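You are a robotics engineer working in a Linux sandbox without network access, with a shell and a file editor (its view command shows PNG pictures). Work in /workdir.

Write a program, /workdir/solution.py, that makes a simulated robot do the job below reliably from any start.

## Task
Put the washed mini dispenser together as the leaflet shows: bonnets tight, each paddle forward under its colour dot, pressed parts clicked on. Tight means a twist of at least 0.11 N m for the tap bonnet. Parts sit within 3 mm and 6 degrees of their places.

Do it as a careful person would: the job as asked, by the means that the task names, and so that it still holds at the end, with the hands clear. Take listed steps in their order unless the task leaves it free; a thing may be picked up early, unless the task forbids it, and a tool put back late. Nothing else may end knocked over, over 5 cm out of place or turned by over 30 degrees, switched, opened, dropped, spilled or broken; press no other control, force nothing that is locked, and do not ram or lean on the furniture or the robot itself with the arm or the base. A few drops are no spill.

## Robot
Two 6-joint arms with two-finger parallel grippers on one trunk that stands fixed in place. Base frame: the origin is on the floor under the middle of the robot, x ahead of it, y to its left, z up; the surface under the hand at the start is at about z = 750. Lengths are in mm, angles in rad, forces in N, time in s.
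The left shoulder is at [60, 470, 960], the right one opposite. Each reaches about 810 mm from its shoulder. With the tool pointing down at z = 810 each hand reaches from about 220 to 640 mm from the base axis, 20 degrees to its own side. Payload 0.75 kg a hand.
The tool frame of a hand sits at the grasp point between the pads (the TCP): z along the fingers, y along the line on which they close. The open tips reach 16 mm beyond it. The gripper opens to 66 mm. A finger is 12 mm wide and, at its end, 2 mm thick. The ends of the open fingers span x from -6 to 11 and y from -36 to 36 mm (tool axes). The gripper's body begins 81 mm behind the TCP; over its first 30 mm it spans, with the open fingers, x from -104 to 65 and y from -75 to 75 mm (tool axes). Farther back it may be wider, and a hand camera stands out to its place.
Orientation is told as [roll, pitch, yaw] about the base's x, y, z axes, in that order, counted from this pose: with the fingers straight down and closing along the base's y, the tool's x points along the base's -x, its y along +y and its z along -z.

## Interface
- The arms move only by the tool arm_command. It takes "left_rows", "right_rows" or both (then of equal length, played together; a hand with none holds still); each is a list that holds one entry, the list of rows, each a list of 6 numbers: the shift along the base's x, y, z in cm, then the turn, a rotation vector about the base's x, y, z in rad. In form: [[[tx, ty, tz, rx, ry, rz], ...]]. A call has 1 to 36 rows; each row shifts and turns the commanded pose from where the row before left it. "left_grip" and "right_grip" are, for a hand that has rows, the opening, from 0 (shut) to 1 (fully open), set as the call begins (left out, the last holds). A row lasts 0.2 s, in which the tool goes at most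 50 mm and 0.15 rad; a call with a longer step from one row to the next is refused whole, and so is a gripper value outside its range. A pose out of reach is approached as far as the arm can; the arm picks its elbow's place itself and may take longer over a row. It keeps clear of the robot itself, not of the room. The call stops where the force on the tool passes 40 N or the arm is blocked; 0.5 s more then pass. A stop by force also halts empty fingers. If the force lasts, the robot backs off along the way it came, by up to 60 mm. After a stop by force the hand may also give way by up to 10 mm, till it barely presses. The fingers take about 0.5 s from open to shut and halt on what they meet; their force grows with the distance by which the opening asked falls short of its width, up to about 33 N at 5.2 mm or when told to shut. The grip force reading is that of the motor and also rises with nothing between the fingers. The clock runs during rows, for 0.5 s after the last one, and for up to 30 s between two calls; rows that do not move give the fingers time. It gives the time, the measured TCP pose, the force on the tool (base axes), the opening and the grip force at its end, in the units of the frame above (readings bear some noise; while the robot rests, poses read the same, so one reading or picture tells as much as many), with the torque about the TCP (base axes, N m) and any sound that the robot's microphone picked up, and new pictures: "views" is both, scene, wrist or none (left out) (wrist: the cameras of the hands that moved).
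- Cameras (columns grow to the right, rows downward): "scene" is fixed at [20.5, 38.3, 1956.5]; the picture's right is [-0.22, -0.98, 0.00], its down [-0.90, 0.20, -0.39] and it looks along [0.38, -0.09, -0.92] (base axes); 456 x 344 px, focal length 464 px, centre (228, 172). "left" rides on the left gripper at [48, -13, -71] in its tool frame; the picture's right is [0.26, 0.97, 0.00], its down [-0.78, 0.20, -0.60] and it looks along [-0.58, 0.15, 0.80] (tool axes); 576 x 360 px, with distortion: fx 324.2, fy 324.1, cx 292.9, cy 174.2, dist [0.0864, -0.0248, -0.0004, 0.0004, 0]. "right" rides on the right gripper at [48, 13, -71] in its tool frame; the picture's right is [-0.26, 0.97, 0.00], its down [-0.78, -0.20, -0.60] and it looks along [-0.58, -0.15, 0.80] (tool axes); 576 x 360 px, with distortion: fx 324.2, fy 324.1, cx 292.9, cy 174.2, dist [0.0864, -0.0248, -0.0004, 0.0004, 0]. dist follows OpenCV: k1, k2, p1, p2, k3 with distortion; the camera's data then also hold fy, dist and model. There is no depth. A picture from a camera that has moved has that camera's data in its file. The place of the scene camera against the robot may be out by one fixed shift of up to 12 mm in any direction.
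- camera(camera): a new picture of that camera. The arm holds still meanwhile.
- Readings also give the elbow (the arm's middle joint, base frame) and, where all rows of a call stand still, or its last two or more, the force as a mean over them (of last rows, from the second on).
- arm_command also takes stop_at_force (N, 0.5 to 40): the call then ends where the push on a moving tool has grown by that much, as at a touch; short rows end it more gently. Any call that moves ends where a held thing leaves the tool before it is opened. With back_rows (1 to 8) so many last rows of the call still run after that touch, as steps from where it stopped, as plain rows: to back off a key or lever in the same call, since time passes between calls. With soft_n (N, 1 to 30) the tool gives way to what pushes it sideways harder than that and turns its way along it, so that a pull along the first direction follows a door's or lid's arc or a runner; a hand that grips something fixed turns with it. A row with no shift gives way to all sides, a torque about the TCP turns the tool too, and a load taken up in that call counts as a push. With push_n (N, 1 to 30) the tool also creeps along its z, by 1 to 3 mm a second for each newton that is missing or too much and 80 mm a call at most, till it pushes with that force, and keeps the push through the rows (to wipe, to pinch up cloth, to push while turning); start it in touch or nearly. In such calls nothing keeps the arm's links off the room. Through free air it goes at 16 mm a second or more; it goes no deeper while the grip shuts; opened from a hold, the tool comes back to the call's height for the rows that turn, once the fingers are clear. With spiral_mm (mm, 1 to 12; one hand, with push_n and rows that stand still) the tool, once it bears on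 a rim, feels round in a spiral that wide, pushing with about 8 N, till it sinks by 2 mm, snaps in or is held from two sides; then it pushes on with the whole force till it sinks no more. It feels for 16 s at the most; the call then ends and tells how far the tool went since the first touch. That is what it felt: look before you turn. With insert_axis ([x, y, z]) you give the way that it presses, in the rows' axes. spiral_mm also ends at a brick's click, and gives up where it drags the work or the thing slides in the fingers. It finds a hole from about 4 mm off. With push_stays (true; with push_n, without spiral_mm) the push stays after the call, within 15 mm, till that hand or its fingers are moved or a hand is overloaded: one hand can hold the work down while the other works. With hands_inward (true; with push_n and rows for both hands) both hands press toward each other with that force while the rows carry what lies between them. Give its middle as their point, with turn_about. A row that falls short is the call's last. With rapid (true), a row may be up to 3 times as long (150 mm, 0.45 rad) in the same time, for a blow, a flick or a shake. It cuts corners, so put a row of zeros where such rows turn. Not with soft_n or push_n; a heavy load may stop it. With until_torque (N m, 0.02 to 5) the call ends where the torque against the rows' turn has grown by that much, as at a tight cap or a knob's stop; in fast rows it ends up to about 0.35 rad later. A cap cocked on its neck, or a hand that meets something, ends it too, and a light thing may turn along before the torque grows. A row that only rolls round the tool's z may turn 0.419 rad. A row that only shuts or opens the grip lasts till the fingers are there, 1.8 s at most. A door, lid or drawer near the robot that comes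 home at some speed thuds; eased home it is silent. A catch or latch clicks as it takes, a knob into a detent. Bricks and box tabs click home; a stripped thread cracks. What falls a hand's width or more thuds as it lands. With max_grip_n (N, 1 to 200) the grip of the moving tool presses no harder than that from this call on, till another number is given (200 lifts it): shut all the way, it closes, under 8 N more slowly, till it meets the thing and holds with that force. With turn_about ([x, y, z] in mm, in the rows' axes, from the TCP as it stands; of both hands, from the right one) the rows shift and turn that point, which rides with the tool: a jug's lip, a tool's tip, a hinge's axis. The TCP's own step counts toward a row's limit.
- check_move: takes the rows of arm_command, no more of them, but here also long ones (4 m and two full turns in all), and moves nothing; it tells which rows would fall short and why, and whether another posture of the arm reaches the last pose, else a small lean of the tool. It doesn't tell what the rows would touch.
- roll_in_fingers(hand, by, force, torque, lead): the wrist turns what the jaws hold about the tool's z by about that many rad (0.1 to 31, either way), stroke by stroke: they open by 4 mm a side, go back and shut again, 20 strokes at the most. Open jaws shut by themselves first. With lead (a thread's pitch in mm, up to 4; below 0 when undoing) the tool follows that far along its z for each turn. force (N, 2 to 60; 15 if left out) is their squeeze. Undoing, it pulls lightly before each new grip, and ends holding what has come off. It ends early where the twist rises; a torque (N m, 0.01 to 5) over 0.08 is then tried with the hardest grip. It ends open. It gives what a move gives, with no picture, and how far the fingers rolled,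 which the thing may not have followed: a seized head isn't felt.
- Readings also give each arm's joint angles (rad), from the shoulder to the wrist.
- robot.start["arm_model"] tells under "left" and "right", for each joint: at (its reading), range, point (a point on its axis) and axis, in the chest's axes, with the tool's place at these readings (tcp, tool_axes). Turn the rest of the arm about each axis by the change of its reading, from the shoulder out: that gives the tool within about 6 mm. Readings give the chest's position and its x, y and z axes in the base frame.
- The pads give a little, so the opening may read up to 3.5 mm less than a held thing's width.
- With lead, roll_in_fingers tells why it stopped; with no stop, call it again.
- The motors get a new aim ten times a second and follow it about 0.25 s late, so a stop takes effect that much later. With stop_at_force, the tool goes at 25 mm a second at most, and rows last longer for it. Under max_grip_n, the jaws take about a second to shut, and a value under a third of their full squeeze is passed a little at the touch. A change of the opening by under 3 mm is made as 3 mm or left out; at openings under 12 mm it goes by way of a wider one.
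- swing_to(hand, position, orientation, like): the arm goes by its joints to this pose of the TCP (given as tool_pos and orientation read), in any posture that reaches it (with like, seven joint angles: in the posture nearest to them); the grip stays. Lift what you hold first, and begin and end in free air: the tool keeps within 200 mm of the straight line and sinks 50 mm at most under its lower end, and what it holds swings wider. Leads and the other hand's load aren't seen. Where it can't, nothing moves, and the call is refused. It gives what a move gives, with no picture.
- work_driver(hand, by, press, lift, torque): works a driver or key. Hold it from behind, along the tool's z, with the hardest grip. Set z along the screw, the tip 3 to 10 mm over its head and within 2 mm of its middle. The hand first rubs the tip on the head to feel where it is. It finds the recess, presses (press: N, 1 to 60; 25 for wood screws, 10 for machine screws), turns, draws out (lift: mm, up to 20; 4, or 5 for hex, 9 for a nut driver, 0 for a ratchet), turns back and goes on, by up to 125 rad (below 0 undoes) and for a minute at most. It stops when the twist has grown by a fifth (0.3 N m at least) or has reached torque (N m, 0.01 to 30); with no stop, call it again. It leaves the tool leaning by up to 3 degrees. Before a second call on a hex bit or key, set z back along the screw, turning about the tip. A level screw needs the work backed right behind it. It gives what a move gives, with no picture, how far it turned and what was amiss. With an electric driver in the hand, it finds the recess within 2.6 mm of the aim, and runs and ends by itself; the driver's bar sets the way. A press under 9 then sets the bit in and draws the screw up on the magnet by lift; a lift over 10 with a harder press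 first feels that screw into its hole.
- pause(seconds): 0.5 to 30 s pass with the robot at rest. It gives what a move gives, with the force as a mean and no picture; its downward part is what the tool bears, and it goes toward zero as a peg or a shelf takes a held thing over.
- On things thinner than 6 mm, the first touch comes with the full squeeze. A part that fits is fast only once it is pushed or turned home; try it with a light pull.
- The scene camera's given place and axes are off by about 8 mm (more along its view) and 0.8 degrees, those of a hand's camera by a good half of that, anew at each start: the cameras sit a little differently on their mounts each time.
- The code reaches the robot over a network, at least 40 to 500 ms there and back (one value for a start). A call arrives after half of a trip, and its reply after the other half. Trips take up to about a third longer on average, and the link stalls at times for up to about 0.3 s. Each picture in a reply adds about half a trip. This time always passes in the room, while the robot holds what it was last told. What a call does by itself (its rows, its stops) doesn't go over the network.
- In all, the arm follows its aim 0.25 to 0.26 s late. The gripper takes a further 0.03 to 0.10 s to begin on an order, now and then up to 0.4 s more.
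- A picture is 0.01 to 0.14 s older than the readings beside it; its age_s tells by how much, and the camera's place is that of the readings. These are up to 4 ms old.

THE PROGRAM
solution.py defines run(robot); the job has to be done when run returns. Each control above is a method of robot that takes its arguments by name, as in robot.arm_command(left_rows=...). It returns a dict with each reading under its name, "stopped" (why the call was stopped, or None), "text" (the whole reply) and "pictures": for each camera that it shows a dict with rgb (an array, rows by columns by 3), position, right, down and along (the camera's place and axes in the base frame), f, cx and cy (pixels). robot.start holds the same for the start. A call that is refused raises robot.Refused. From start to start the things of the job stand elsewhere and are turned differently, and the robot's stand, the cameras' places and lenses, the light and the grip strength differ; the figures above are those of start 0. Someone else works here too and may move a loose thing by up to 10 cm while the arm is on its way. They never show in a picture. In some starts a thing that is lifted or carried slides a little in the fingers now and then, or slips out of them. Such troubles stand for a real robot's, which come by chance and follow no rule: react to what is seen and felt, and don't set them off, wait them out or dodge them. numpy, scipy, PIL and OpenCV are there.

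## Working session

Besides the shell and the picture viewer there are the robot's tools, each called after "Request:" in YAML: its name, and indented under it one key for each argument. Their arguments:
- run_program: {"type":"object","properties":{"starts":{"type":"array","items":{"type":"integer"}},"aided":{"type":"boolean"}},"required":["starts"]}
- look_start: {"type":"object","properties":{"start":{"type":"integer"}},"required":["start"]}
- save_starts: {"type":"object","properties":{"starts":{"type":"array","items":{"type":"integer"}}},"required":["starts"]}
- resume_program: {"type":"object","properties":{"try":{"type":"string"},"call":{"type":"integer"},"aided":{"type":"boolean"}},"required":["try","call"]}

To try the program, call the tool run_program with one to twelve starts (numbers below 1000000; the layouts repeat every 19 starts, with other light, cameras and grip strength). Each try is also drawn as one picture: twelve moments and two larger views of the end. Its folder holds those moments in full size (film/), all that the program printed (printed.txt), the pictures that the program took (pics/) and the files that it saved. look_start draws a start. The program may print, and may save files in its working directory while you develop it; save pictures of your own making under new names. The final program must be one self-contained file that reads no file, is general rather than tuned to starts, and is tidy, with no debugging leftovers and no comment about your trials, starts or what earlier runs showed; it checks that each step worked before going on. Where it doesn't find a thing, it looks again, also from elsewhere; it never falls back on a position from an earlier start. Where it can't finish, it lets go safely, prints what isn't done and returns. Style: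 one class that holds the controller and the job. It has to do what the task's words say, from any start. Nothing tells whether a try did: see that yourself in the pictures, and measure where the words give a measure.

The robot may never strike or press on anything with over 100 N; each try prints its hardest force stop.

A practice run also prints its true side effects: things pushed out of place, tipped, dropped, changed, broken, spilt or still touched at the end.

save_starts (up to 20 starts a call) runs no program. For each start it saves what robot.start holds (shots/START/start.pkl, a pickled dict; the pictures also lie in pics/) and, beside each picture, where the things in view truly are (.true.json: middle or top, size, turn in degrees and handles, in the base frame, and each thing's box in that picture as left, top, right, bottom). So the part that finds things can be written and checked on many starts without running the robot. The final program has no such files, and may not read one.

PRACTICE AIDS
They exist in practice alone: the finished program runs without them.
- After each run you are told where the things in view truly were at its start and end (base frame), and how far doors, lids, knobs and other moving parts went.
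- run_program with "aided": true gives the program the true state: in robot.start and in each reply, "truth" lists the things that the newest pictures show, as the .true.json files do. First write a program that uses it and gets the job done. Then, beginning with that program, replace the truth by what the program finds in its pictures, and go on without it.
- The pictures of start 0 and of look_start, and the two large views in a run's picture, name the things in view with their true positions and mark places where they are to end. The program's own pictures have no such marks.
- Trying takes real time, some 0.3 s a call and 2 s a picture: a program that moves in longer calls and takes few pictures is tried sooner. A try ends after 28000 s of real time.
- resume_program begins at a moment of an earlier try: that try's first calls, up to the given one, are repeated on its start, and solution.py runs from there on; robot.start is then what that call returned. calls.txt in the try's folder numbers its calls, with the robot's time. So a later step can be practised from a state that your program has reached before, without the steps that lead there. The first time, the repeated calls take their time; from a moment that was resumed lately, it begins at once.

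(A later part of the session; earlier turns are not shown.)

```bash
cd /workdir && cat src/e_mov.py
```

```text
    # ------------------------------------------------------------ moving

    def joints_for(self, arm, poses):
        """The joint readings at which the tool truly has this pose, or these."""
        own = self.state[arm.index]
        return inverse(frame(-SHOULDER[arm.name] - own[6:9] - own[9:12]) @ poses) - own[:6]

    def send(self, arm, steps, grip=None, **options):
        """One call of the arm, with its readings taken in."""
        options[arm.name + "_rows"] = [(np.array(steps) * [0.1, 0.1, 0.1, 1, 1, 1]).tolist()]
        if grip is not None:
            options[arm.name + "_grip"] = grip / 66
        try:
            self.reply = self.robot.arm_command(**options)
        except self.robot.Refused:
            self.reply = {**self.reply, "stopped": "refused"}
        self.note_joints(arm, self.read_joints(arm.name))
        arm.width = self.reply[arm.name + "_gripper_width"]
        self.fast = self.fast or any(sound in self.reply.get("heard", "") for sound in ("snap", "click"))
        if self.reply["stopped"]:
            self.restart(arm, 2.5)
        return not self.reply["stopped"]

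    @staticmethod
    def restart(arm, doubt):
        """The command is now about where the arm is."""
        arm.aim, arm.trend, arm.aim_cover = command(arm.joints), np.zeros(6), np.diag((doubt * AIM_DOUBT) ** 2)

    @staticmethod
    def adapt(arm, trend):
        """Joints that have just slid freely, each its way, tell where the commanded pose truly is."""
        def aim(change):
            return inverse(frame(change[:3]) @ forward(arm.aim)[0] @ frame(turn=change[3:]))

        rows, slid = slopes(aim, np.zeros(6)), trend != 0
        cover = arm.aim_cover + np.diag((0.06 * AIM_DOUBT) ** 2)
        gain = cover @ rows[slid].T @ inv(rows[slid] @ cover @ rows[slid].T + np.diag(SLIP[slid] ** 2))
        arm.aim = aim(gain @ np.clip(command(arm.joints, trend) - arm.aim, -0.06, 0.06)[slid])
        arm.aim_cover = cover - gain @ rows[slid] @ cover

    def drive(self, arm, aims, pace=32.0, rest=2, wait=0, **options):
        """Commands the joints through these rows of angles, easing into the last. False if it was stopped."""
        steps = [np.zeros(6)] * wait
        for first, last in zip([arm.aim, *aims], aims):
            poses = forward(np.linspace(first, last, 9))[0]
            shift, turn = 8 * np.max([norm(step_to(a, b).reshape(2, 3), axis=1) for a, b in zip(poses, poses[1:])], axis=0)
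            span = shift + 60 * turn
            count = int(max(span / pace, max(turn, norm(last - first)) / 0.135)) + 1
            shares = np.linspace(0, 1, count + 1)
            if last is aims[-1] and span > 6:
                shares = np.r_[shares[:-1], 1 - np.array([0.4, 0.12, 0]) / count]
            poses = forward(first + shares[:, None] * (last - first))[0]
            steps += [step_to(a, b) for a, b in zip(poses, poses[1:])]
        steps, arm.aim = steps + [np.zeros(6)] * rest, aims[-1]
        return all(self.send(arm, steps[at:at + 36], **options) for at in range(0, len(steps), 36))

    def follow(self, arm, path, force=None, **options):
        """Goes through rows of joint angles, each joint commanded ahead by its friction. False if it was stopped.

        A force tells that the fingertips are in touch, and how they are to push on the way.
        """
        aims, before, went = [], arm.joints, np.zeros(6)
        for joints in path:
            trend = np.where(np.abs(joints - before) > 0.4 * SLIP, np.sign(joints - before), 0)
            push = 0 if force is None else self.leverage(arm, joints, PINCH).T @ force / STIFFNESS
            if (trend != arm.trend)[1:3].any():
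                aims.append(command(before, 0.7 * trend) + push)
            aims.append(command(joints, trend) + push)
            went = np.where(trend == arm.trend, went, 0) + np.abs(joints - before)
            before, arm.trend = joints, trend
        arrived = self.drive(arm, aims, **options)
        if arrived and force is None:
            self.adapt(arm, arm.trend * (went > 3 * SLIP))
        return arrived

    def relax(self, arm):
        """Takes the push off the tool, and leaves it where it is."""
        arm.trend = np.zeros(6)
        return self.drive(arm, [command(arm.joints)], pace=8.0, rest=1)

    def leverage(self, arm, joints, point):
        """How a point of the tool shifts with each joint."""
        return slopes(lambda q: carried(forward(q)[0], point), joints + self.state[arm.index[:6]])

    def above(self, arm, tool, point, height):
        """The joint angles from which steering a point of the tool down that far gives this pose."""
        return self.lifted(arm, self.joints_for(arm, tool), point, height)

    def lifted(self, arm, joints, point, height):
        """These joint angles, with a point of the tool taken straight up by the shoulder and the wrist."""
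        joints, count = joints.copy(), int(height / 12) + 1
        for _ in range(count):
            joints[FINE] += np.linalg.solve(self.leverage(arm, joints, point)[:, FINE], height / count * UP)
        return joints

    def steer(self, arm, point, place, force=None, **options):
        """Aims a point of the tool at a place near by and no higher; in touch, to push with that force there.

        It turns few joints, as each of them sticks and slips by about a millimetre.
        """
        lever, error = self.leverage(arm, arm.joints, point), place - carried(self.where(arm), point)
        for used in ([1, 3, 4], FINE):
            change = np.zeros(6)
            change[used] = np.linalg.solve(lever[:, used], error)
            if change[1] < 1e-3:
                change[1], change[used[1:]] = 0, np.linalg.solve(lever[:2, used[1:]], error[:2])
            if abs(change[3]) < 0.009:
                break
        change = np.clip(change, -0.12, 0.12) * (np.abs(change) > [1e-3, 0, 0, 2.6e-3, 2.6e-3, 0])
        before, trend = arm.joints, np.sign(change)
        trend[1] = 1 if change[1] or force is not None else 0.4
        change[3:5] = trend[3:5] * np.maximum(np.abs(change[3:5]) - 1.7e-3, 2.6e-3)
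        aim = command(before + change, trend) + (0 if force is None else lever.T @ force / STIFFNESS)
        ready = arm.aim.copy()
        ready[1] = min(aim[1], command(before, 0.6)[1])
        aims, arm.trend = [ready, aim] if ready[1] > arm.aim[1] + 0.004 else [aim], trend
        arrived = self.drive(arm, aims, **{"pace": 3.0, **options})
        if arrived and force is None:
            self.adapt(arm, np.sign(arm.joints - before) * (np.abs(arm.joints - before) > 2.5e-3))
        return arrived

    def settle(self, arm, point, place, within=0.65, tries=5):
        """Steers through free air till the point is over the place; gives how far to the side it still is."""
        for attempt in range(tries + 1):
            error = place - carried(self.where(arm), point)
            if (norm(error[:2]) < within and error[2] > -1.5) or attempt == tries or norm(error) > 50:
                return norm(error[:2])
            self.steer(arm, point, place)

    def grip(self, arm, width, **options):
        return self.send(arm, np.zeros((1, 6)), grip=width, **options)

    # ------------------------------------------------------------ planning

    def obstacles(self, arm, but=()):
        """All that the arm has to keep off, as a tree of points."""
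        points = [carried(self.where(thing), thing.shape.points) for thing in self.things
                  if thing.anchor is not None and thing.parent is not arm and thing not in but]
        if self.other(arm) not in but:
            points.append(carried(self.where(self.other(arm)), PALM_POINTS))
        return cKDTree(np.vstack(points), balanced_tree=False)

    def clearances(self, arm, joints, tree, width, load=None, rise=0.0):
        """For each row of joint angles, the room to spare round the arm and its load; negative where out of reach."""
        own = self.state[arm.index]
        base = SHOULDER[arm.name] + own[6:9] + rise * UP
        tools, elbows = forward(joints + own[:6])
        body = hand_points(width)
        points = np.vstack([body, carried(arm.camera.anchor, CAMERA_POINTS)])
        gaps = np.interp(points[:, 2], [-80, -10], [4.0, 1.5])
        if load is not None:
            points, gaps = np.vstack([points, load]), np.r_[gaps, np.zeros(len(load))]
        points = carried(tools, points) + base
        wrists = tools[:, :3, 3] - HAND * tools[:, :3, 2]
        forearms = np.linspace(elbows, wrists, 8).swapaxes(0, 1) + base
        trunk = points[..., 0] + np.maximum(points[..., 2] - 800, 0) - np.where(np.arange(len(gaps)) < len(body), 218, 170)
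        room = np.min([tree.query(points, distance_upper_bound=25)[0], points[..., 2] - TABLE, trunk], axis=0) - gaps
        room = np.minimum(room.min(1), tree.query(forearms, distance_upper_bound=70)[0].min(1) - 50)
        return np.where(((joints > JOINT_LOW) & (joints < JOINT_HIGH)).all(1), np.minimum(room, 20), -99)

    def load_of(self, arm):
        held = [thing for thing in self.things if thing.parent is arm]
        if held:
            points = held[0].shape.points
            return carried(inv(self.where(arm)) @ self.where(held[0]), points[::len(points) // 500 + 1])

    def route(self, arm, goal):
        """A short and clear way by the joints to these joint angles, and the least room at its corners; or None."""
        tree, load, ends = self.obstacles(arm), self.load_of(arm), np.array([arm.joints, goal])

        def lengths(a, b):
            return norm((a[:, None] - b) * [550, 550, 350, 120, 200, 60], axis=2)

        def room(joints):
            return self.clearances(arm, np.clip(joints, JOINT_LOW + 1e-3, JOINT_HIGH - 1e-3), tree, arm.width, load)

        def lack(joints):
            """By how much the room falls short of a margin, which is less near the ends; infinite where it won't do."""
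            there, need = room(joints), np.minimum((spare - 1 + 0.1 * lengths(joints, ends)).min(1), 15)
            return np.where(there >= np.minimum(need - 3, 0.3 * need), np.maximum(need - there, 0), np.inf)

        spare, corners = room(ends), []
        for joints in ends:
            tool = forward(joints)[0]
            radial = spun(heading(tool[:3, 3]))[:3, :3]
            corners += [inverse(frame(radial @ shift) @ tool) for shift in product((30, -15, -55, -130), (0, 90, -90), (15, 50, 115, 210, 320))]
            corners += [self.lifted(arm, joints, PINCH, height) for height in (20, 45, 90, 140)]
        corners = np.clip(corners, JOINT_LOW + 0.03, JOINT_HIGH - 0.03)
        nodes = np.vstack([ends, corners[(lack(corners) < 7) & (np.abs(corners[:, 3]) < 1.3)]])
        length = lengths(nodes, nodes)
        cost, tested = 1.15 * length + 60, np.zeros(length.shape, bool)
        for _ in range(500):
            way, toward = [0], dijkstra(cost, indices=1, return_predecessors=True)[1]
            if toward[0] < 0:
                break
            while way[-1] != 1:
                way.append(toward[way[-1]])
            legs = [leg for leg in zip(way, way[1:]) if not tested[leg]]
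            if not legs:
                self.log('route', _, len(way), round(sum(cost[leg] - length[leg] for leg in zip(way, way[1:]))), spare)
                return list(nodes[way[1:]]), min([20, *room(nodes[way])[1:-1]])
            a, b = min(legs, key=lambda leg: length[leg])
            steps = np.linspace(nodes[a], nodes[b], int(length[a, b] / 18) + 3)
            short = lack(steps)
            cost[a, b] = cost[b, a] = length[a, b] + 30 + 25 * short.max()
            tested[a, b] = tested[b, a] = True
            if short.max() > 5:  # other legs that pass near the same place are likely no better
                apart = lengths(nodes, steps[short == short.max()])
                detour = (apart[:, None] + apart).min(2) - length
                cost += ~tested * (detour * (detour + 2 * length) < 70 ** 2) * 60
        self.log('route NONE', _, spare)
        return None

    def travel(self, arm, goal, **options):
        way = self.route(arm, goal)
        return way is not None and self.follow(arm, way[0], pace=np.clip(2.2 * way[1], 12, 32), **options)

    def glide(self, arm, goal, **options):
        """Takes the tool to a pose along a straight line."""
        here = self.where(arm)
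        step = step_to(here, goal)
        shares = np.linspace(0, 1, int(max(norm(step[:3]) / 20, norm(step[3:]) / 0.1)) + 2)
        path = self.joints_for(arm, np.array([nudged(here, share * step) for share in shares]))
        return self.follow(arm, np.clip(path[1:] - path[0] + arm.joints, JOINT_LOW - 0.1, JOINT_HIGH + 0.03), **options)

    def viewpoint(self, arm, target, distance, slope, azimuth, low=0.15):
        """The tool pose from which the camera sees the target between the open fingers, low by that share."""
        mount = inv(self.where(arm)) @ self.where(arm.camera)
        ray = mount[:3, :3] @ unit(np.array([0.05 if arm is self.left else -0.05, -low, 1.0]))
        tool = tool_axes(azimuth, 0) @ spun(np.arctan2(ray[1], -ray[0]))
        tool = frame(turn=np.cross(UP, spun(azimuth)[:3, 0]) * (slope - np.arcsin(ray[2]))) @ tool
        tool[:3, 3] = target - tool[:3, :3] @ (mount[:3, 3] + distance * ray)
        return tool

    def look(self, arm, target, distance, slope, swing=0.0, low=0.15):
        """A picture of a place from about that far, that steep, and swung that far from the shoulder's side; or None."""
        azimuth, tree = heading(target - SHOULDER[arm.name]) + swing, self.obstacles(arm)
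        changes = sorted(product((0, 25, 50, 90, 140), (0, -8, 8, -16, -26), (0, 15, -15, 35, -35)),
                         key=lambda c: c[0] / 3 + abs(c[1]) + abs(c[2]) / 2)
        poses = [self.viewpoint(arm, target, distance + more, slope + steeper * DEG, azimuth + aside * DEG, low)
                 for more, steeper, aside in changes]
        for joints in self.joints_for(arm, np.array(poses)):
            if self.clearances(arm, joints[None], tree, arm.width, self.load_of(arm))[0] > 12 and self.travel(arm, joints):
                return self.snap(arm)
        return None

    def park(self, arm):
        joints = self.joints_for(arm, frame((300, 450 * np.sign(SHOULDER[arm.name][1]), 1080)) @ tool_axes(0, 0.2))
        return norm(joints - arm.joints) < 0.2 or self.travel(arm, joints)
```

```bash
cd /workdir && cat src/f_fnd.py
```

```text
    # ------------------------------------------------------------ finding things

    def on_level(self, view, pixel, height):
        """Where a pixel's line of sight meets a level."""
        camera = self.where(view.arm.camera)
        ray = camera[:3, :3] @ sight(view, pixel)
        return camera[:3, 3] + ray * (height - camera[2, 3]) / min(ray[2], -0.02)

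    def spot_dispenser(self, view):
        """Looks for the red dot with the blue dot beside it, and for the rest of the dispenser round them."""
        dots, blobs = np.array(list(DOTS.values())), []
        for strength in (view.tint[..., 0], view.tint[..., 1] - view.tint[..., 0]):
            _, _, stats, centres = cv2.connectedComponentsWithStats(np.uint8(strength > 0.4) & view.free)
            blobs.append(centres[(stats[:, 4] > 25) & (stats[:, 4] < 1200)])
        for pixels in product(*blobs):
            red, blue = (self.on_level(view, pixel, TABLE + dots[0, 2]) for pixel in pixels)
            yaw = heading(red - blue) - np.pi / 2
            if abs(norm(red - blue) / norm(dots[0] - dots[1]) - 1) > 0.3 or abs(yaw) > 0.8:
                continue

            def through_dots(guess, doubt):
                points = carried(guess, dots)
                rows = pixel_slopes(view, points, guess).reshape(4, 6)
                cover = inv(inv(doubt) + rows.T @ rows)
                return Record(step=cover @ rows.T @ (pixels - project(view, points)).ravel(), cover=cover)

            before = self.state.copy(), self.cover.copy(), self.dispenser.anchor
            self.put(self.dispenser, frame((red + blue) / 2, yaw * UP) @ frame(-dots.mean(0)), doubts(60, 0.01, 0.01, 15))
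            self.learn(view, self.dispenser, through_dots)
            if self.observe(view, self.dispenser, least=0.75):
                return True
            self.state, self.cover, self.dispenser.anchor = before
        return False

    def find_dispenser(self, arm):
        for y, azimuth in ((-75, 0), (-75, -0.3), (-75, 0.3), (-220, 0), (40, 0)):
            pose = self.viewpoint(arm, np.array([200, y, 1150]), 0, 35 * DEG, azimuth, low=0.3)
            if self.travel(arm, self.joints_for(arm, pose)) and self.spot_dispenser(self.snap(arm)):
                return True
        return False

    def calibrate(self, arm, swings):
        """Pictures of the dispenser from several postures tell the arm's errors."""
        seen = 0
        for spot, distance, slope, swing in swings:
            view = self.look(arm, carried(self.where(self.dispenser), spot), distance, slope * DEG, swing * DEG)
            if view is not None and self.observe(view, self.dispenser):
                bright = view.tint[view.smooth[..., 1] > np.median(view.smooth[..., 1])]
                seen += 1
                arm.white += (np.median(bright, axis=0) - arm.white) / seen
        return seen

    def likeness(self, view, part, pixels):
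        """From 0 to 1, how well the picture has the part's colour at those pixels."""
        off = norm(lookup(view.tint, pixels) - view.arm.white - part.kind.tint, axis=-1)
        grainy = np.minimum(lookup(view.grain, pixels) / part.kind.grain, 1) * lookup(view.free, pixels)
        return grainy * np.exp(-0.5 * (off / (0.09 + 0.25 * norm(part.kind.tint))) ** 2)

    def sightings(self, view, part):
        """Free places on the table where the picture has the part's colour and outline, the likeliest first."""
        shape, camera, floor = part.shape, self.where(view.arm.camera), TRAY_FLOOR + part.kind.floor
        into, size = inv(camera), (shape.high - shape.low)[:2].min()
        spacing = np.clip(size / 9, 2.0, 5.0)
        places = np.mgrid[-400:400:spacing, -400:400:spacing, 0:1].reshape(3, -1).T + [*camera[:2, 3], floor]
        seen = carried(into, places)
        places = places[(seen[:, 2] > 40) & (norm(seen, axis=1) < 270 + 4 * size)
                        & (lookup(view.free, project(view, seen)) > 0)]
        taken = np.vstack([carried(self.where(thing), thing.shape.points) for thing in self.things
                           if thing is not part and thing.anchor is not None and thing.parent is None])
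        places = places[np.isinf(cKDTree(taken).query(places + 8 * UP, distance_upper_bound=9)[0])]
        places = places[~hidden(carried(into, places), carried(into @ self.where(self.surroundings), self.surroundings.shape.faces))]
        found = []
        for yaw in np.arange(0, 360 / part.kind.turns, 9) if part.kind.turns else [0]:
            rest = spun(yaw * DEG)
            probes = carried(into, places[:, None] + carried(rest, part.kind.probes))
            colour = self.likeness(view, part, project(view, probes)).mean(1)
            spots, colour = places[colour > 0.4], colour[colour > 0.4]
            cells = np.unique(np.round(spots / 90), axis=0, return_inverse=True)[1].ravel()
            for group, fitting in ((spots[cells == cell], colour[cells == cell]) for cell in set(cells)):
                middle = group.mean(0)
                points, directions = outline(view, shape, into @ frame(middle) @ rest, count=25, masked=False)
                pixels = project(view, points + ((group - middle) @ into[:3, :3].T)[:, None])
                merit = edginess(view, pixels, across(view, points, directions)[1], 2.5 if size > 22 else 1.2).mean(1)
                merit *= np.sqrt(fitting)
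                found += [(merit[best], frame(group[best]) @ rest) for best in np.argsort(-merit)[:40]]
        chosen = []
        for merit, pose in sorted(found, key=lambda item: -item[0]):
            if merit > 0.15 and all(norm(pose[:3, 3] - other[:3, 3]) > 10 for other in chosen) and len(chosen) < 4:
                chosen.append(pose)
        return chosen

    def search(self, view, part):
        """Whether the part is anywhere in the picture; if so, its estimate starts anew there.

        The grille looks much the same one slat farther on, and a spring has to be told from print by the plain ground round it.
        """
        doubt, poses = doubts(4, 1.5, 2, 7 if part.kind.turns else 0.1), self.sightings(view, part)
        best, into = (0.7 if part.name == "spring" else 0.78, None), inv(self.where(view.arm.camera))
        if part.name == "grille":
            poses = [pose @ frame((0, SLAT * count, 0)) for pose in poses[:2] for count in range(-2, 3)]
        for pose in poses:
            axes = np.kron(np.eye(2), into[:3, :3])
            fit = match(view, part.shape, into @ pose, axes @ np.diag(doubt ** 2) @ axes.T, self.blockers(view, part))
            whole = len(outline(view, part.shape, into @ pose, masked=False)[0])
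            self.last_fit = fit
            if fit and fit.count > 0.7 * whole:
                seen = nudged(into @ pose, fit.step)
                inside, around = (project(view, carried(seen, points)) for points in (part.kind.probes, ring(17, 0)))
                if part.name != "spring" or lookup(view.grain, inside).mean() > 3.8 * np.median(lookup(view.grain, around)):
                    merit = fit.share - max(0.65 - self.likeness(view, part, inside).mean(), 0)
                    best = max(best, (merit, inv(into) @ seen), key=lambda found: found[0])
        if best[1] is None:
            return False
        self.put(part, frame((*best[1][:2, 3], TRAY_FLOOR + part.kind.floor)) @ spun(heading(best[1][:2, 0])), doubt)
        if not self.observe(view, part):
            self.forget(part)
        return part.anchor is not None

    def survey(self, arm, spots, parts):
        """Looks at one spot after another till all these parts are found."""
        for spot in spots:
            if all(part.anchor is not None for part in parts):
                break
            view = self.look(arm, spot, 250, 62 * DEG)
            if view is not None:
                for part in self.review(view, self.loose()):
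                    self.forget(part)
                for part in parts:
                    if part.anchor is None:
                        self.search(view, part)
        return all(part.anchor is not None for part in parts)

    def shown(self, view, thing):
        """The share of a thing's outline that should show in a picture."""
        pose = inv(self.where(view.arm.camera)) @ self.where(thing)
        whole = outline(view, thing.shape, pose, masked=False)[0]
        return len(outline(view, thing.shape, pose, self.blockers(view, thing))[0]) / max(len(whole), 25)

    def review(self, view, things):
        """Corrects the estimates of those things that show well; gives the ones that aren't where they were."""
        return [thing for thing in things
                if thing.anchor is not None and self.shown(view, thing) > 0.6 and not self.observe(view, thing)]

    def loose(self):
        return [part for part in self.parts if part.parent is None]

    def forget(self, part):
        """The part isn't where it was thought to be; that place is the first to look at."""
        part.hint = np.r_[self.where(part)[:2, 3], TRAY_FLOOR]
        part.anchor, part.parent, part.shape = None, None, part.kind.shape

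    def locate(self, part):
        """Looks for a part where it last was, then all over the trays and the table before the dispenser."""
        first = self.left if part in self.parts[:4] else self.right
        spots = [(arm, carried(self.where(self.surroundings), spot)) for arm in (first, self.other(first)) for spot in SPOTS[arm.name]]
        if part.hint is not None:
            near = self.left if part.hint[1] > 130 else self.right
            spots = [(near, part.hint + [x, y, 0]) for x, y in ((0, 0), (-50, -60), (-50, 60), (60, 0))] + spots
        for arm, spot in spots:
            if part.anchor is None and self.park(self.other(arm)):
                self.survey(arm, [spot], [part])
        return self.park(self.left) and part.anchor is not None

    def fitted(self):
        return [part for part in self.parts if part.parent not in (None, self.left, self.right)]

    def check_dispenser(self, view, base=None, but=None):
        """Corrects the estimates of the dispenser, which may have been nudged, and of the parts on it.

        A base is a part that counts even where little of it shows.
        """
        self.track(view, self.dispenser, doubts(5, 0, 0, 1.5), least=0.7)
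        for part in self.fitted():
            if part is not but and (part is base or self.shown(view, part) > 0.6):
                self.observe(view, part)

    def look_over(self):
        """Looks from farther off where the dispenser and the parts on it are now; for the dispenser anew, if need be."""
        arm, seen = self.right, False
        for spot, distance, slope, swing in OVERVIEWS:
            view = self.look(arm, carried(self.where(self.dispenser), spot), distance, slope * DEG, swing * DEG)
            if view is not None and self.track(view, self.dispenser, doubts(15, 0, 0, 5), least=0.7):
                seen = True
                for part in self.fitted():
                    if self.shown(view, part) > 0.5:
                        self.track(view, part, doubts(5, 2, 1, 1), least=0.7)
        if not seen and self.find_dispenser(arm):
            self.calibrate(arm, VIEWS["right"])
```

```bash
cd /workdir && cat src/g_hnd.py
```

```text
    # ------------------------------------------------------------ handling parts

    def merits(self, arm, tools, width, tree):
        """How well the arm can take each of these tool poses, from above; minus infinity where it can't."""
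        joints = self.joints_for(arm, tools)
        merit = np.full(len(tools), -np.inf)
        able = ((joints > WORK_LOW) & (joints < WORK_HIGH)).all(1)
        if able.any():
            q = joints[able]
            room = np.minimum(self.clearances(arm, q, tree, width), self.clearances(arm, q, tree, width, rise=28) + 1)
            merit[able] = np.where(room > -1, np.minimum(room, 4) - np.maximum([1.1, 0.75] - q[:, [2, 4]], 0) @ [8, 12]
                                   - 1.0 * np.abs(q[:, 3]) - 0.7 * np.abs(q[:, 5]), -np.inf)
        return merit

    def resting(self, part):
        """A loose part's pose, set level."""
        pose = self.where(part)
        return frame(carried(pose, part.kind.hold)) @ spun(heading(pose[:2, 0])) @ frame(-part.kind.hold)

    def plan(self, arm, part, start, goal):
        """The best way to take a part from one pose to another: the tool's pose at the start, and its merit."""
        kind, tree = part.kind, self.obstacles(arm, but=[part])
        azimuths = [-90 * DEG, 90 * DEG] if part.name == "pan" else [-15 * DEG, 0, 15 * DEG] if kind.turns == 1 else [0]
        spins = np.array([spun(angle) for angle in np.linspace(0, 2 * np.pi, kind.turns or 24, endpoint=False)])
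        starts, ends = start @ spins, goal @ spins
        own = part.shape.points[(norm(part.shape.points - kind.hold, axis=1) > 17) & (part.shape.points[:, 2] > kind.hold[2] - 3)]
        around = cKDTree(np.vstack([tree.data, carried(start, own)]), balanced_tree=False)
        best = Record(merit=-np.inf, log=None)
        for azimuth, lean in product(azimuths, LEANS):
            grasp = frame(kind.hold) @ tool_axes(azimuth, lean) @ frame(-PINCH)
            there = self.merits(arm, ends @ grasp, kind.width + 7, tree)
            if there.max() > -np.inf:
                here = self.merits(arm, starts @ grasp, opening(part), around)
                merit = here.max() + there.max() - 3 * lean
                if merit > best.merit:
                    best = Record(merit=merit, arm=arm, tool=starts[here.argmax()] @ grasp, spin=spins[here.argmax()])
                    best.log = f'lean {lean / DEG:.0f} here {here.max():.1f} there {there.max():.1f} q {self.joints_for(arm, ends[there.argmax()] @ grasp)}'
        self.log('plan', arm.name, part.name, best.log)
        return best

    def holds(self, arm, part):
        return -4.5 < arm.width - part.kind.width < 2.5 and self.reply[arm.name + "_grip_force"] > 3

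    def inspect(self, view, part):
        """Whether the held part shows in the fingers, where it may have slid down or swung about the pads."""
        lever = self.foot(view.arm, part) - PINCH
        slides = np.c_[np.vstack([5 * self.where(view.arm)[2, :3], np.diag([1.5, 0.3, 1.5])]), np.zeros((4, 3))]
        swings = [np.r_[np.cross(axis, lever), axis] for axis in np.diag([3, 10, 3]) * DEG]
        return self.holds(view.arm, part) and self.track(view, part, np.vstack([slides, swings]))

    def backed(self, arm, tool, ways):
        """The tool's pose, drawn back and up in the first of these ways that leaves the open hand room."""
        tools = np.array([raised(tool @ frame(-back * UP), up) for back, up in ways])
        return tools[np.minimum(self.clearances(arm, self.joints_for(arm, tools), self.obstacles(arm), 66), 3).argmax()]

    def take(self, part, plan):
        """Picks a part up. False if it wasn't there, or doesn't show in the fingers."""
        arm, offset = plan.arm, inv(self.resting(part)) @ plan.tool
        if not self.travel(arm, self.joints_for(arm, self.backed(arm, plan.tool, ((32, 14), (10, 30), (0, 22)))), grip=66):
            return False
        view = self.snap(arm)
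        if not self.track(view, part, doubts(8, 0, 0, 8 * bool(part.kind.turns)), least=0.65):
            self.forget(part)
            return False
        self.review(view, [other for other in self.loose() if other is not part])
        tool = self.resting(part) @ offset
        self.follow(arm, [self.above(arm, tool, PINCH, 16)], grip=opening(part), pace=12.0)
        self.steer(arm, PINCH, carried(tool, PINCH) + 2 * UP)
        self.settle(arm, PINCH, carried(tool, PINCH), within=1.0, tries=2)
        self.log('at grasp', step_to(self.where(arm), tool) * DG)
        if norm(step_to(self.where(arm), tool)[:3]) < 3.8:
            self.grip(arm, 0, max_grip_n=SQUEEZE.get(part.name, 200))
        self.log('width', arm.width, self.reply[arm.name + '_grip_force'])
        if not self.holds(arm, part):
            self.withdraw(arm, opening(part))
            self.confirm(arm, part)
            return False
        if part.parent is None:
            part.origin = self.resting(part)
        held = inv(self.where(arm)) @ self.where(part) @ plan.spin
        if not part.kind.turns:
            held = held @ spun(heading(held[1, :2]) - np.pi / 2)
        part.shape = part.kind.pinched
        held[1, 3] -= carried(held, part.kind.hold)[1]
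        self.put(part, held, np.r_[1.0, 0.5, 0.7, np.array([1.5, 1, 1.5]) * DEG], arm)
        self.follow(arm, [self.lifted(arm, arm.joints, PINCH, 35)], pace=10.0)
        return self.inspect(self.snap(arm), part)

    def withdraw(self, arm, width):
        """Opens the fingers that far, and draws them up and back."""
        self.grip(arm, width)
        self.glide(arm, self.backed(arm, self.where(arm), ((15, 22), (0, 32), (32, 6))), pace=10.0)

    def release(self, arm, part, level, base=None):
        """Lets go of a part that is to rest at that level, on the table or on that thing, and has a look at it."""
        self.relax(arm)
        pose = self.resting(part)
        pose[2, 3], part.shape = level, part.kind.shape
        self.put(part, pose if base is None else inv(self.where(base)) @ pose, doubts(1.2, 0.8, 1, 1.5 if part.kind.turns else 0.1), base)
        self.withdraw(arm, part.kind.width + 14)
        return self.confirm(arm, part)

    def confirm(self, arm, part):
        """Whether a part is about where it was left. Where it doesn't show well, more looks are taken from farther off."""
        for least, slope in ((0.72, None), (0.65, 55), (0.55, 35)):
            view = self.look(arm, carried(self.where(part), part.kind.hold), 200, slope * DEG) if slope else self.snap(arm, grip=66)
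            if view is not None:
                if part.parent is not None:
                    self.check_dispenser(view, but=part)
                if self.track(view, part, doubts(5, 5, 4, 4 * bool(part.kind.turns)), least):
                    return True
        self.forget(part)
        return False

    def foot(self, arm, part):
        """The held part's origin, in the tool's frame."""
        return (inv(self.where(arm)) @ self.where(part))[:3, 3]

    def tool_for(self, arm, part, pose):
        """The tool's pose that gives the held part this pose."""
        return pose @ inv(self.where(part)) @ self.where(arm)

    def best_spin(self, arm, part, pose):
        """Of the turns in which the held part looks the same, the one in which the arm can best set it there; or None."""
        spins = np.array([spun(angle) for angle in np.linspace(0, 2 * np.pi, part.kind.turns or 36, endpoint=False)])
        merit = self.merits(arm, self.tool_for(arm, part, pose @ spins), part.kind.width + 4, self.obstacles(arm))
        self.log('spin merit', merit.max())
        return spins[merit.argmax()] if merit.max() > -np.inf else None

    def set_down(self, arm, part, pose):
        """Sets the held part on the table."""
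        spin = self.best_spin(arm, part, pose)
        if spin is None or not self.travel(arm, self.above(arm, self.tool_for(arm, part, pose @ spin), self.foot(arm, part), 20)):
            return False
        for height, force in ((4, 0), (-3, 2)):
            self.steer(arm, self.foot(arm, part), pose[:3, 3] + height * UP, -force * UP)
            self.state_of('set', arm, part, pose @ spin)
        return self.release(arm, part, pose[2, 3])

    def best_tool(self, arm, spot, point, width, but=(), before=(0, 0, 0)):
        """The best tool pose that has this point of the tool at a spot, and just before that far from it; or None."""
        toward = heading(spot - SHOULDER[arm.name])
        tools = np.array([frame(spot) @ tool_axes(toward + swing, lean) @ frame(-point)
                          for lean, swing in product(LEANS, np.arange(-60, 61, 15) * DEG)])
        tree = self.obstacles(arm, but)
        merit = np.minimum(*(self.merits(arm, poses, width, tree) for poses in (tools, frame(before) @ tools))) + 2 * np.abs(tools[:, 2, 2])
        self.log('tool merit', merit.max(), self.joints_for(arm, tools[merit.argmax()]), np.arccos(-tools[merit.argmax()][2, 2]) / DEG)
        return tools[merit.argmax()] if merit.max() > -np.inf else None

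    def spare_spot(self, part, yaw=0.0, across=(-60, 110)):
        """A free place on the table before the dispenser and between the trays, where both arms reach; or None."""
        table, points = self.where(self.surroundings), carried(spun(yaw), part.shape.points[::5])
        taken = [carried(self.where(thing), thing.shape.points) for thing in self.things
                 if thing is not part and thing.anchor is not None]
        tree = cKDTree(np.vstack([*taken, carried(table, TRAYS)]), balanced_tree=False)

        def room(spot):
            return min(tree.query(carried(table, points + spot), distance_upper_bound=30)[0].min(), 30)

        def drawback(spot):
            place = carried(table, spot)
            left, right = (norm((place - shoulder)[:2]) for shoulder in SHOULDER.values())
            cramped = 3 * max(-195 - spot[0], 0) + 3 * max(300 - place[0], 0)
            return max(left - 30, right) + cramped - np.interp(room(spot), [0, 7, 30], [0, 714, 760])

        spot = min(product(range(-220, -149, 5), range(across[0], across[1] + 1, 10), [0]), key=drawback)
        self.log('spot', part.name, spot, round(room(spot)))
        return table @ frame(spot, yaw * UP) if room(spot) > (6 if part.kind.turns else 0) else None

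    def relay_spots(self, part):
        """Places from which the right hand may take a part anew: before the dispenser and, for a paddle, on the emptied tray."""
        if not part.kind.turns:
            return [self.spare_spot(part)]
        spots = [self.spare_spot(part, yaw * DEG, (y, y + 40)) for yaw, y in product((-25, -10, 15), (-30, 20, 70))]
        on_tray = self.where(self.surroundings) @ frame((-70, -205, TRAY_FLOOR - TABLE), -40 * DEG * UP)
        room = self.obstacles(self.right, but=[part]).query(carried(on_tray, part.shape.points))[0].min()
        return spots + [on_tray] * bool(part.kind.turns == 1 and room > 15)

    def free_hand(self, arm, spot=None):
        """Sets down what the hand still holds, at that spot or else where it came from; or notes that it is gone."""
        for part in (part for part in self.parts if part.parent is arm):
            for pose in (spot, part.origin, self.spare_spot(part)):
                if pose is not None and part.parent is arm and self.holds(arm, part):
                    self.set_down(arm, part, pose)
            if part.parent is arm and not self.holds(arm, part):
                self.forget(part)

    def relay(self, part, goal, direct):
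        """Sets a part down where the right hand can take it to its goal with more than that merit. False if it can't."""
        spots = [spot for spot in self.relay_spots(part) if spot is not None]
        best = Record(merit=-np.inf)
        for merit, spot in sorted(((self.plan(self.right, part, spot, goal).merit, spot) for spot in spots), key=lambda pair: -pair[0]):
            if merit > max(direct + 3, best.merit):
                plan = max((self.plan(arm, part, self.resting(part), spot) for arm in (self.left, self.right)), key=lambda plan: plan.merit)
                if min(merit, plan.merit) > best.merit:
                    best = Record(merit=min(merit, plan.merit), plan=plan, spot=spot)
        if best.merit == -np.inf or not self.park(self.other(best.plan.arm)):
            return False
        self.log('relay', best.merit, best.spot[:3, 3] - self.where(self.surroundings)[:3, 3], heading(best.spot[:2, 0]) / DEG)
        self.free_hand(best.plan.arm, best.spot if self.take(part, best.plan) else None)
        self.park(self.left)
        return True

    def shift(self, arm, way):
        """Slides the dispenser that far over the table, by its blue tap."""
        def spot():
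            return carried(self.where(self.dispenser), TAPS["blue"] - 11 * UP)

        tool = self.best_tool(arm, spot(), PINCH, 42)
        if tool is None or not self.travel(arm, self.above(arm, tool, PINCH, 30), grip=42):
            return
        self.check_dispenser(self.snap(arm))
        self.settle(arm, PINCH, spot(), within=1.5, tries=3)
        self.grip(arm, 0, max_grip_n=200)
        start = self.where(arm)
        for _ in range(3):
            left = (start[:3, 3] + way - self.where(arm)[:3, 3]) @ unit(way)
            if left > 3:
                self.glide(arm, frame(way) @ start, force=10 * unit(way), pace=4.0)
                self.state_of(f'shift {step_to(start, self.where(arm)) * DG} {self.true("mini disp")}', arm)
        self.relax(arm)
        went = step_to(start, self.where(arm))[:3] * [1, 1, 0]
        self.put(self.dispenser, frame(went) @ self.where(self.dispenser), doubts(5, 0.01, 0.01, 3))
        self.withdraw(arm, 46)
        self.calibrate(arm, VIEWS["right"][:3])
```

```bash
cd /workdir && cat src/h_job.py
```

```text
    # ------------------------------------------------------------ fitting parts

    def place(self, seat, offset=(0, 0, 0)):
        """The pose of a part in its seat, or that far off it."""
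        return self.where(seat.base) @ seat.pose @ frame(offset)

    def misfit(self, part, seat):
        """The step from a seat to the part, in the seat's frame; turns in which the part looks the same don't count."""
        pose = inv(self.place(seat)) @ self.where(part)
        period = 2 * np.pi / (part.kind.turns or 1000)
        return np.r_[pose[:3, 3], pose[:2, 2], (heading(pose[:2, 0]) + period / 2) % period - period / 2]

    def bring(self, arm, part, seat):
        """Holds the part just over where it enters its seat."""
        spin = self.best_spin(arm, part, self.place(seat, seat.stop))
        if spin is None:
            return False

        def joints(height):
            tool = self.tool_for(arm, part, self.place(seat, seat.entry - 3 * UP) @ spin)
            return self.above(arm, tool, self.foot(arm, part), height)

        def check():
            view = self.snap(arm)
            self.check_dispenser(view, seat.base)
            return self.inspect(view, part)

        for _ in range(3):
            if not (self.travel(arm, joints(28)) and check()):
                return False
            self.state_of('seen', arm, part, seat)
            self.follow(arm, [joints(14)], pace=5.0)
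            self.steer(arm, self.foot(arm, part), self.place(seat, seat.entry + 5 * UP)[:3, 3])
            if not check():
                return False
            self.state_of('seen', arm, part, seat)
            if norm(self.misfit(part, seat)[3:5]) < 3.5 * DEG:
                break
        twist = self.misfit(part, seat)[5] / self.where(arm)[2, 2]
        if abs(twist) > 0.5 * DEG:
            self.follow(arm, [arm.joints - twist * np.eye(6)[5]], pace=3.0)
        off = self.settle(arm, self.foot(arm, part), self.place(seat, seat.entry + 3 * UP)[:3, 3])
        self.state_of('settled', arm, part, seat)
        return off < 2

    def lower(self, arm, part, seat, drop, force, aside=0):
        """Takes the held part that much farther down, pushing with that force if it meets something. Gives its height."""
        offset = np.r_[seat.stop[:2], max(self.misfit(part, seat)[2] - drop, seat.stop[2])]
        self.steer(arm, self.foot(arm, part), self.place(seat, offset + aside)[:3, 3], -force * UP)
        self.state_of(f'lower {drop} {force} {aside}', arm, part, seat)
        return self.misfit(part, seat)[2] - seat.stop[2]

    def insert(self, arm, part, seat):
        """Takes the held part from its seat's entry to where the hand lets go. On the rim it feels round for the way in."""
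        rim = 2.2 if part.name in ("bonnet", "grille") else max(3.5, 0.5 * (seat.entry - seat.stop)[2])
        force, height, asides = 0, self.misfit(part, seat)[2] - seat.stop[2], list(ring(3, 0, sides=6))
        while height > 2 and force < 8 and self.holds(arm, part):
            before, height = height, self.lower(arm, part, seat, 8, force)
            while force and asides and height > max(before - 1, rim):
                height = self.lower(arm, part, seat, 8, 2, asides.pop())
            force += 2.5 * (before - height < 2)
        return height < rim and self.holds(arm, part)

    def press(self, part, seat):
        """Presses a part down with the shut fingertips till it clicks, or is down and doesn't yield to the full force."""
        arm = self.right
        top, height = carried(self.place(seat), part.shape.high * UP), max(self.misfit(part, seat)[2], 0)
        tool = self.best_tool(arm, top, HEEL, 0, [part])
        if tool is None or not self.travel(arm, self.above(arm, tool, HEEL, height + 14), grip=0):
            return
        self.settle(arm, HEEL, top + (height + 4) * UP, within=1.5, tries=2)
        for force in PUSHES:
            if not self.fast:
                self.steer(arm, HEEL, top, -force * UP)
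                self.state_of(f'press {force} {carried(self.where(arm), HEEL) - top}', arm)
        self.relax(arm)
        self.loosen(part, doubts(0.5, 5, 1, 0))
        self.follow(arm, [self.lifted(arm, arm.joints, HEEL, 30)], pace=10.0)
        if self.confirm(arm, part) and self.misfit(part, seat)[2] < 0.8:
            self.fast = True

    def push_in(self, part, seat):
        """Pushes the pan home with the shut fingertips."""
        arm, ahead, way = self.right, self.place(seat)[:3, 0], -self.misfit(part, seat)[0]
        tool = self.best_tool(arm, self.place(seat, (part.shape.low[0], 0, 13))[:3, 3], TOE, 0, [part], -(way + 12) * ahead)
        if tool is None or not self.travel(arm, self.joints_for(arm, frame(-(way + 12) * ahead) @ tool), grip=0):
            return
        for force in (2, 6):
            self.glide(arm, tool, force=force * ahead, pace=4.0)
            self.state_of(f'push in {force} {step_to(tool, self.where(arm)) * DG} {self.true("pan")} {self.true("mini disp")}', arm)
        short = min(step_to(tool, self.where(arm))[:3] @ ahead + 1, 0)
        self.put(part, seat.pose @ frame((short, 0, 0)), doubts(1.5, 0.5, 0.5, 1), seat.base)
        self.glide(arm, frame(-25 * ahead + 20 * UP) @ self.where(arm), pace=10.0)
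        self.confirm(arm, part)

    def best_stroke(self, part, seat):
        """The arm, and the tool's poses in a bonnet's frame, for a long stroke with a well bent elbow and little lean."""
        choices, angles = [], np.arange(8, -9, -1) * STROKE_STEP
        for arm in (self.right, self.left):
            tree = self.obstacles(arm, but=[part, self.other(arm)])
            for lean in LEANS:
                tools = np.array([frame(part.kind.hold) @ tool_axes(angle, lean) @ frame(-HUB) for angle in angles])
                able = self.merits(arm, self.place(seat) @ tools, part.kind.width + 10, tree) > -np.inf
                elbow = self.joints_for(arm, self.place(seat, seat.stop) @ tools)[:, 2]
                able &= elbow > 0.58 + 0.5 * lean
                runs = np.cumsum(~able)
                able &= runs == np.bincount(runs, able).argmax()
                merit = min(able.sum(), 10) + able.sum() / 10 - 5 * lean - 10 * (1 - elbow[able].min(initial=1)) - (arm is self.left)
                choices.append((merit, arm, tools[able]))
        self.log('strokes', [(c[1].name[0], len(c[2]), round(float(c[0]), 1)) for c in choices])
        return max(choices, key=lambda choice: choice[0])[1:]

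    def screw(self, part, seat):
        """Turns a bonnet down stroke by stroke, till it has gone its whole thread and resists the twist.

        The first stroke is made with open fingers; it and the free strokes tell the wrist's own friction.
        """
        arm, stroke = self.best_stroke(part, seat)
        width, height, resisted, free = part.kind.width + 10, min(self.misfit(part, seat)[2], THREAD), 0, []

        def tools():
            return self.place(seat, max(height, 0) * UP) @ stroke

        if len(stroke) < 3 or not (arm is self.right or self.park(self.right)):
            return
        if not self.travel(arm, self.above(arm, tools()[0], HUB, 25), grip=width):
            return
        for count in range(int(45 / (len(stroke) * STROKE_STEP))):
            if count % 4 == 0 or resisted > 1 or height < -1.5:
                view = self.snap(arm)
                self.check_dispenser(view, but=part)
                if not self.track(view, part, doubts(1, 4, 1, 0)):
                    break
                self.log('bonnet', self.misfit(part, seat) * DG)
                if self.misfit(part, seat)[2] > max(height, 0) + 2:
                    height, resisted = min(self.misfit(part, seat)[2], THREAD), 0
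                self.fast = resisted > 1 or height < -1.5
                if self.fast:
                    break
            if not count:
                self.settle(arm, HUB, carried(tools()[0], HUB), within=1.0, tries=3)
            path = self.joints_for(arm, tools())
            turned = self.follow(arm, path, force=-3 * UP, grip=0 if count else width, wait=4, rest=1, max_grip_n=SQUEEZE["bonnet"])
            twist = -self.where(arm)[:3, 2] @ self.reply[arm.name + "_torque"]
            self.state_of(f'stroke {count} {height:.1f} twist {twist:.2f} off {carried(inv(self.place(seat)) @ self.where(arm), HUB)} {self.true("bonnet", self.place(seat)[:3, 3])} {self.true("mini disp")}', arm)
            if count and not (turned and self.holds(arm, part)):
                break
            extra = twist - np.median(free) if free else 0
            cocked = extra > 2 * TIGHT and height > THREAD / 2
            resisted += extra > TIGHT and height < 1.2
            if extra <= TIGHT:
                free.append(twist)
            height -= (count and not cocked) * PITCH * (len(path) - 1) * STROKE_STEP / (2 * np.pi)
            self.loosen(self.dispenser, doubts(0.5, 0, 0, 0.2))
            self.put(part, seat.pose @ frame(max(height, 0) * UP), doubts(0.2, 1, 0.5, 0.1), seat.base)
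            self.follow(arm, path[-2::-1], grip=0 if cocked else width, wait=2, rest=1)
        self.withdraw(arm, width)
        self.park(self.left)
        if not self.fast:
            self.look_over()
            self.confirm(self.right, part)

    def fetch(self, part, seat):
        """Gets a part into the right hand. False if that failed, or if the part first had to be set down in better reach."""
        goal = self.place(seat, seat.stop)
        plan = self.plan(self.right, part, self.resting(part), goal)
        if part.parent is None and plan.merit < -5 and self.relay(part, goal, plan.merit):
            return False
        if plan.merit > -np.inf and self.take(part, plan):
            return True
        self.free_hand(self.right)
        return False

    def set_in(self, part, seat):
        """Takes the held part into its seat, presses it if the fingers can follow it home, and lets go."""
        arm = self.right
        for _ in range(2):
            if not self.bring(arm, part, seat):
                break
            if self.insert(arm, part, seat) or not self.holds(arm, part):
                self.fast = False
                for force in PUSHES if seat.way == "press" and not seat.stop[2] else ():
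                    if self.holds(arm, part) and not self.fast:
                        self.lower(arm, part, seat, 3, force)
                self.release(arm, part, self.place(seat, seat.stop * (seat.way != "lay"))[2, 3], seat.base)
                return
            self.relax(arm)
        self.relax(arm)
        self.free_hand(arm)
        self.look_over()

    def entered(self, part, seat):
        """Whether a part stands in its seat's mouth, and only has to be made fast."""
        if part.parent is not seat.base or seat.way == "lay":
            return False
        misfit = self.misfit(part, seat)
        return (self.fast or (seat.way == "screw" and misfit[2] < THREAD / 2)
                or (np.abs(misfit) < [40 if seat.way == "slide" else 5, 5, 12, 0.15, 0.15, 0.07]).all())

    def seated(self, part, seat):
        """Whether a part shows in its seat. A click or a rising twist is needed where due, and vouches for the last millimetres."""
        if part.parent is not seat.base:
            return False
        misfit, due = self.misfit(part, seat), seat.way in ("press", "screw")
        self.log('misfit', part.name, misfit * DG, self.fast, self.true(part.name, self.where(part)[:3, 3]), self.true('mini disp'))
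        slack = 2 if due or part.name == "spring" else 1
        return ((self.fast or not due) and norm(misfit[:3]) < 2.8 * slack
                and norm(misfit[3:5]) < 5 * slack * DEG and abs(misfit[5]) < (3 + 1.5 * slack) * DEG)

    def fit(self, seat):
        """Fits a part in its seat, trying anew after what goes wrong. False if that didn't work."""
        spares = [seat.part] if seat.part else [part for part in self.parts if part.name == seat.name and part not in self.fitted()]
        self.fast = False
        for _ in range(12):
            part = min(spares, key=lambda part: (part.anchor is None, part.parent is None))
            if self.seated(part, seat):
                seat.part = part
                return True
            if part.anchor is None and not self.locate(part):
                break
            if self.entered(part, seat):
                {"press": self.press, "slide": self.push_in, "screw": self.screw}[seat.way](part, seat)
            elif part.parent is self.right or self.fetch(part, seat):
                self.set_in(part, seat)
        seat.part = None
        return False

    # ------------------------------------------------------------ the job

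    def seats(self):
        """The leaflet's steps. entry is where a part first meets its seat, and stop where the hand lets go of it."""
        def seat(name, place, way, entry, stop=(0, 0, 0), base=self.dispenser):
            return Record(name=name, base=base, pose=frame(place), way=way, entry=np.array(entry), stop=np.array(stop), part=None)

        def at_taps(name, height, way, entry, stop=0):
            return [seat(name.format(colour), (*tap[:2], height), way, entry * UP, stop * UP) for colour, tap in TAPS.items()]

        collar, pan = self.parts[1], self.parts[4]
        return [seat("baffle", PEG - 14.5 * UP, "press", 15 * UP, 8 * UP), seat("collar", TANK - 39 * UP, "lay", 14 * UP),
                seat("spike", 8 * UP, "press", 14 * UP, base=collar), seat("filter", BOSS - 8.8 * UP, "press", 10 * UP),
                seat("pan", (-89.2, 0, 8), "slide", (-26, 0, 10), (-26, 0, 0)), seat("grille", 18 * UP, "lay", 6 * UP, base=pan),
                *at_taps("plunger", 150, "lay", 17), *at_taps("spring", 164.3, "lay", 38, 8),
                *at_taps("bonnet", 158.8, "screw", 21, THREAD), *at_taps("{} paddle", 186.2, "press", 16)]

    def get_bearings(self):
        """Finds the dispenser and its parts, and learns the errors of arms and cameras on the way."""
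        for arm in (self.left, self.right):
            self.calibrate_camera(arm)
        if not self.find_dispenser(self.right):
            return False
        for arm, parts in ((self.right, self.parts[4:]), (self.left, self.parts[:4])):
            self.calibrate(arm, VIEWS[arm.name])
            if arm is self.right:
                self.put(self.surroundings, frame(self.where(self.dispenser)[:3, 3]), doubts(0.1, 0.1, 0.01, 0.01))
            self.survey(arm, carried(self.where(self.surroundings), SPOTS[arm.name][:6]), parts)
            self.park(arm)
        return True

    def draw_near(self):
        """Slides the dispenser toward the right arm where its tank is too far off."""
        pose = self.where(self.dispenser)
        beyond = norm((carried(pose, TANK) - SHOULDER["right"] - self.state[self.right.index[6:9]])[:2]) - TANK_REACH
        self.log('beyond', beyond)
        if beyond > 15:
            self.shift(self.right, pose[:3, :3] @ [-0.96, -0.4, 0] * beyond)

    def slide_back(self):
        """Slides the dispenser back to near where it stood."""
        for _ in range(2):
            way = step_to(self.where(self.dispenser), self.where(self.surroundings))[:3] * [1, 1, 0]
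            self.log('displaced', way)
            if norm(way) > 32:
                self.shift(self.right, way - 22 * unit(way))

    def do_step(self, seat):
        """One step of the leaflet. The dispenser goes back before the pan goes in, and the pan is checked again under the grille."""
        if seat.name == "pan":
            self.slide_back()
        if not self.fit(seat):
            return False
        if seat.name == "grille":
            self.look_over()
            return self.fit(next(step for step in self.steps if step.name == "pan"))
        return True

    def work(self):
        """Does the job, takes the hands away, and gives the steps that aren't done."""
        if self.get_bearings():
            self.checkpoint('surveyed')
            self.draw_near()
            if all(self.do_step(seat) for seat in self.steps):
                self.look_over()
        for arm in (self.right, self.left):
            self.free_hand(arm)
            self.park(arm)
        self.fast = True
        return [seat for seat in self.steps if not (seat.part and self.seated(seat.part, seat))]
```

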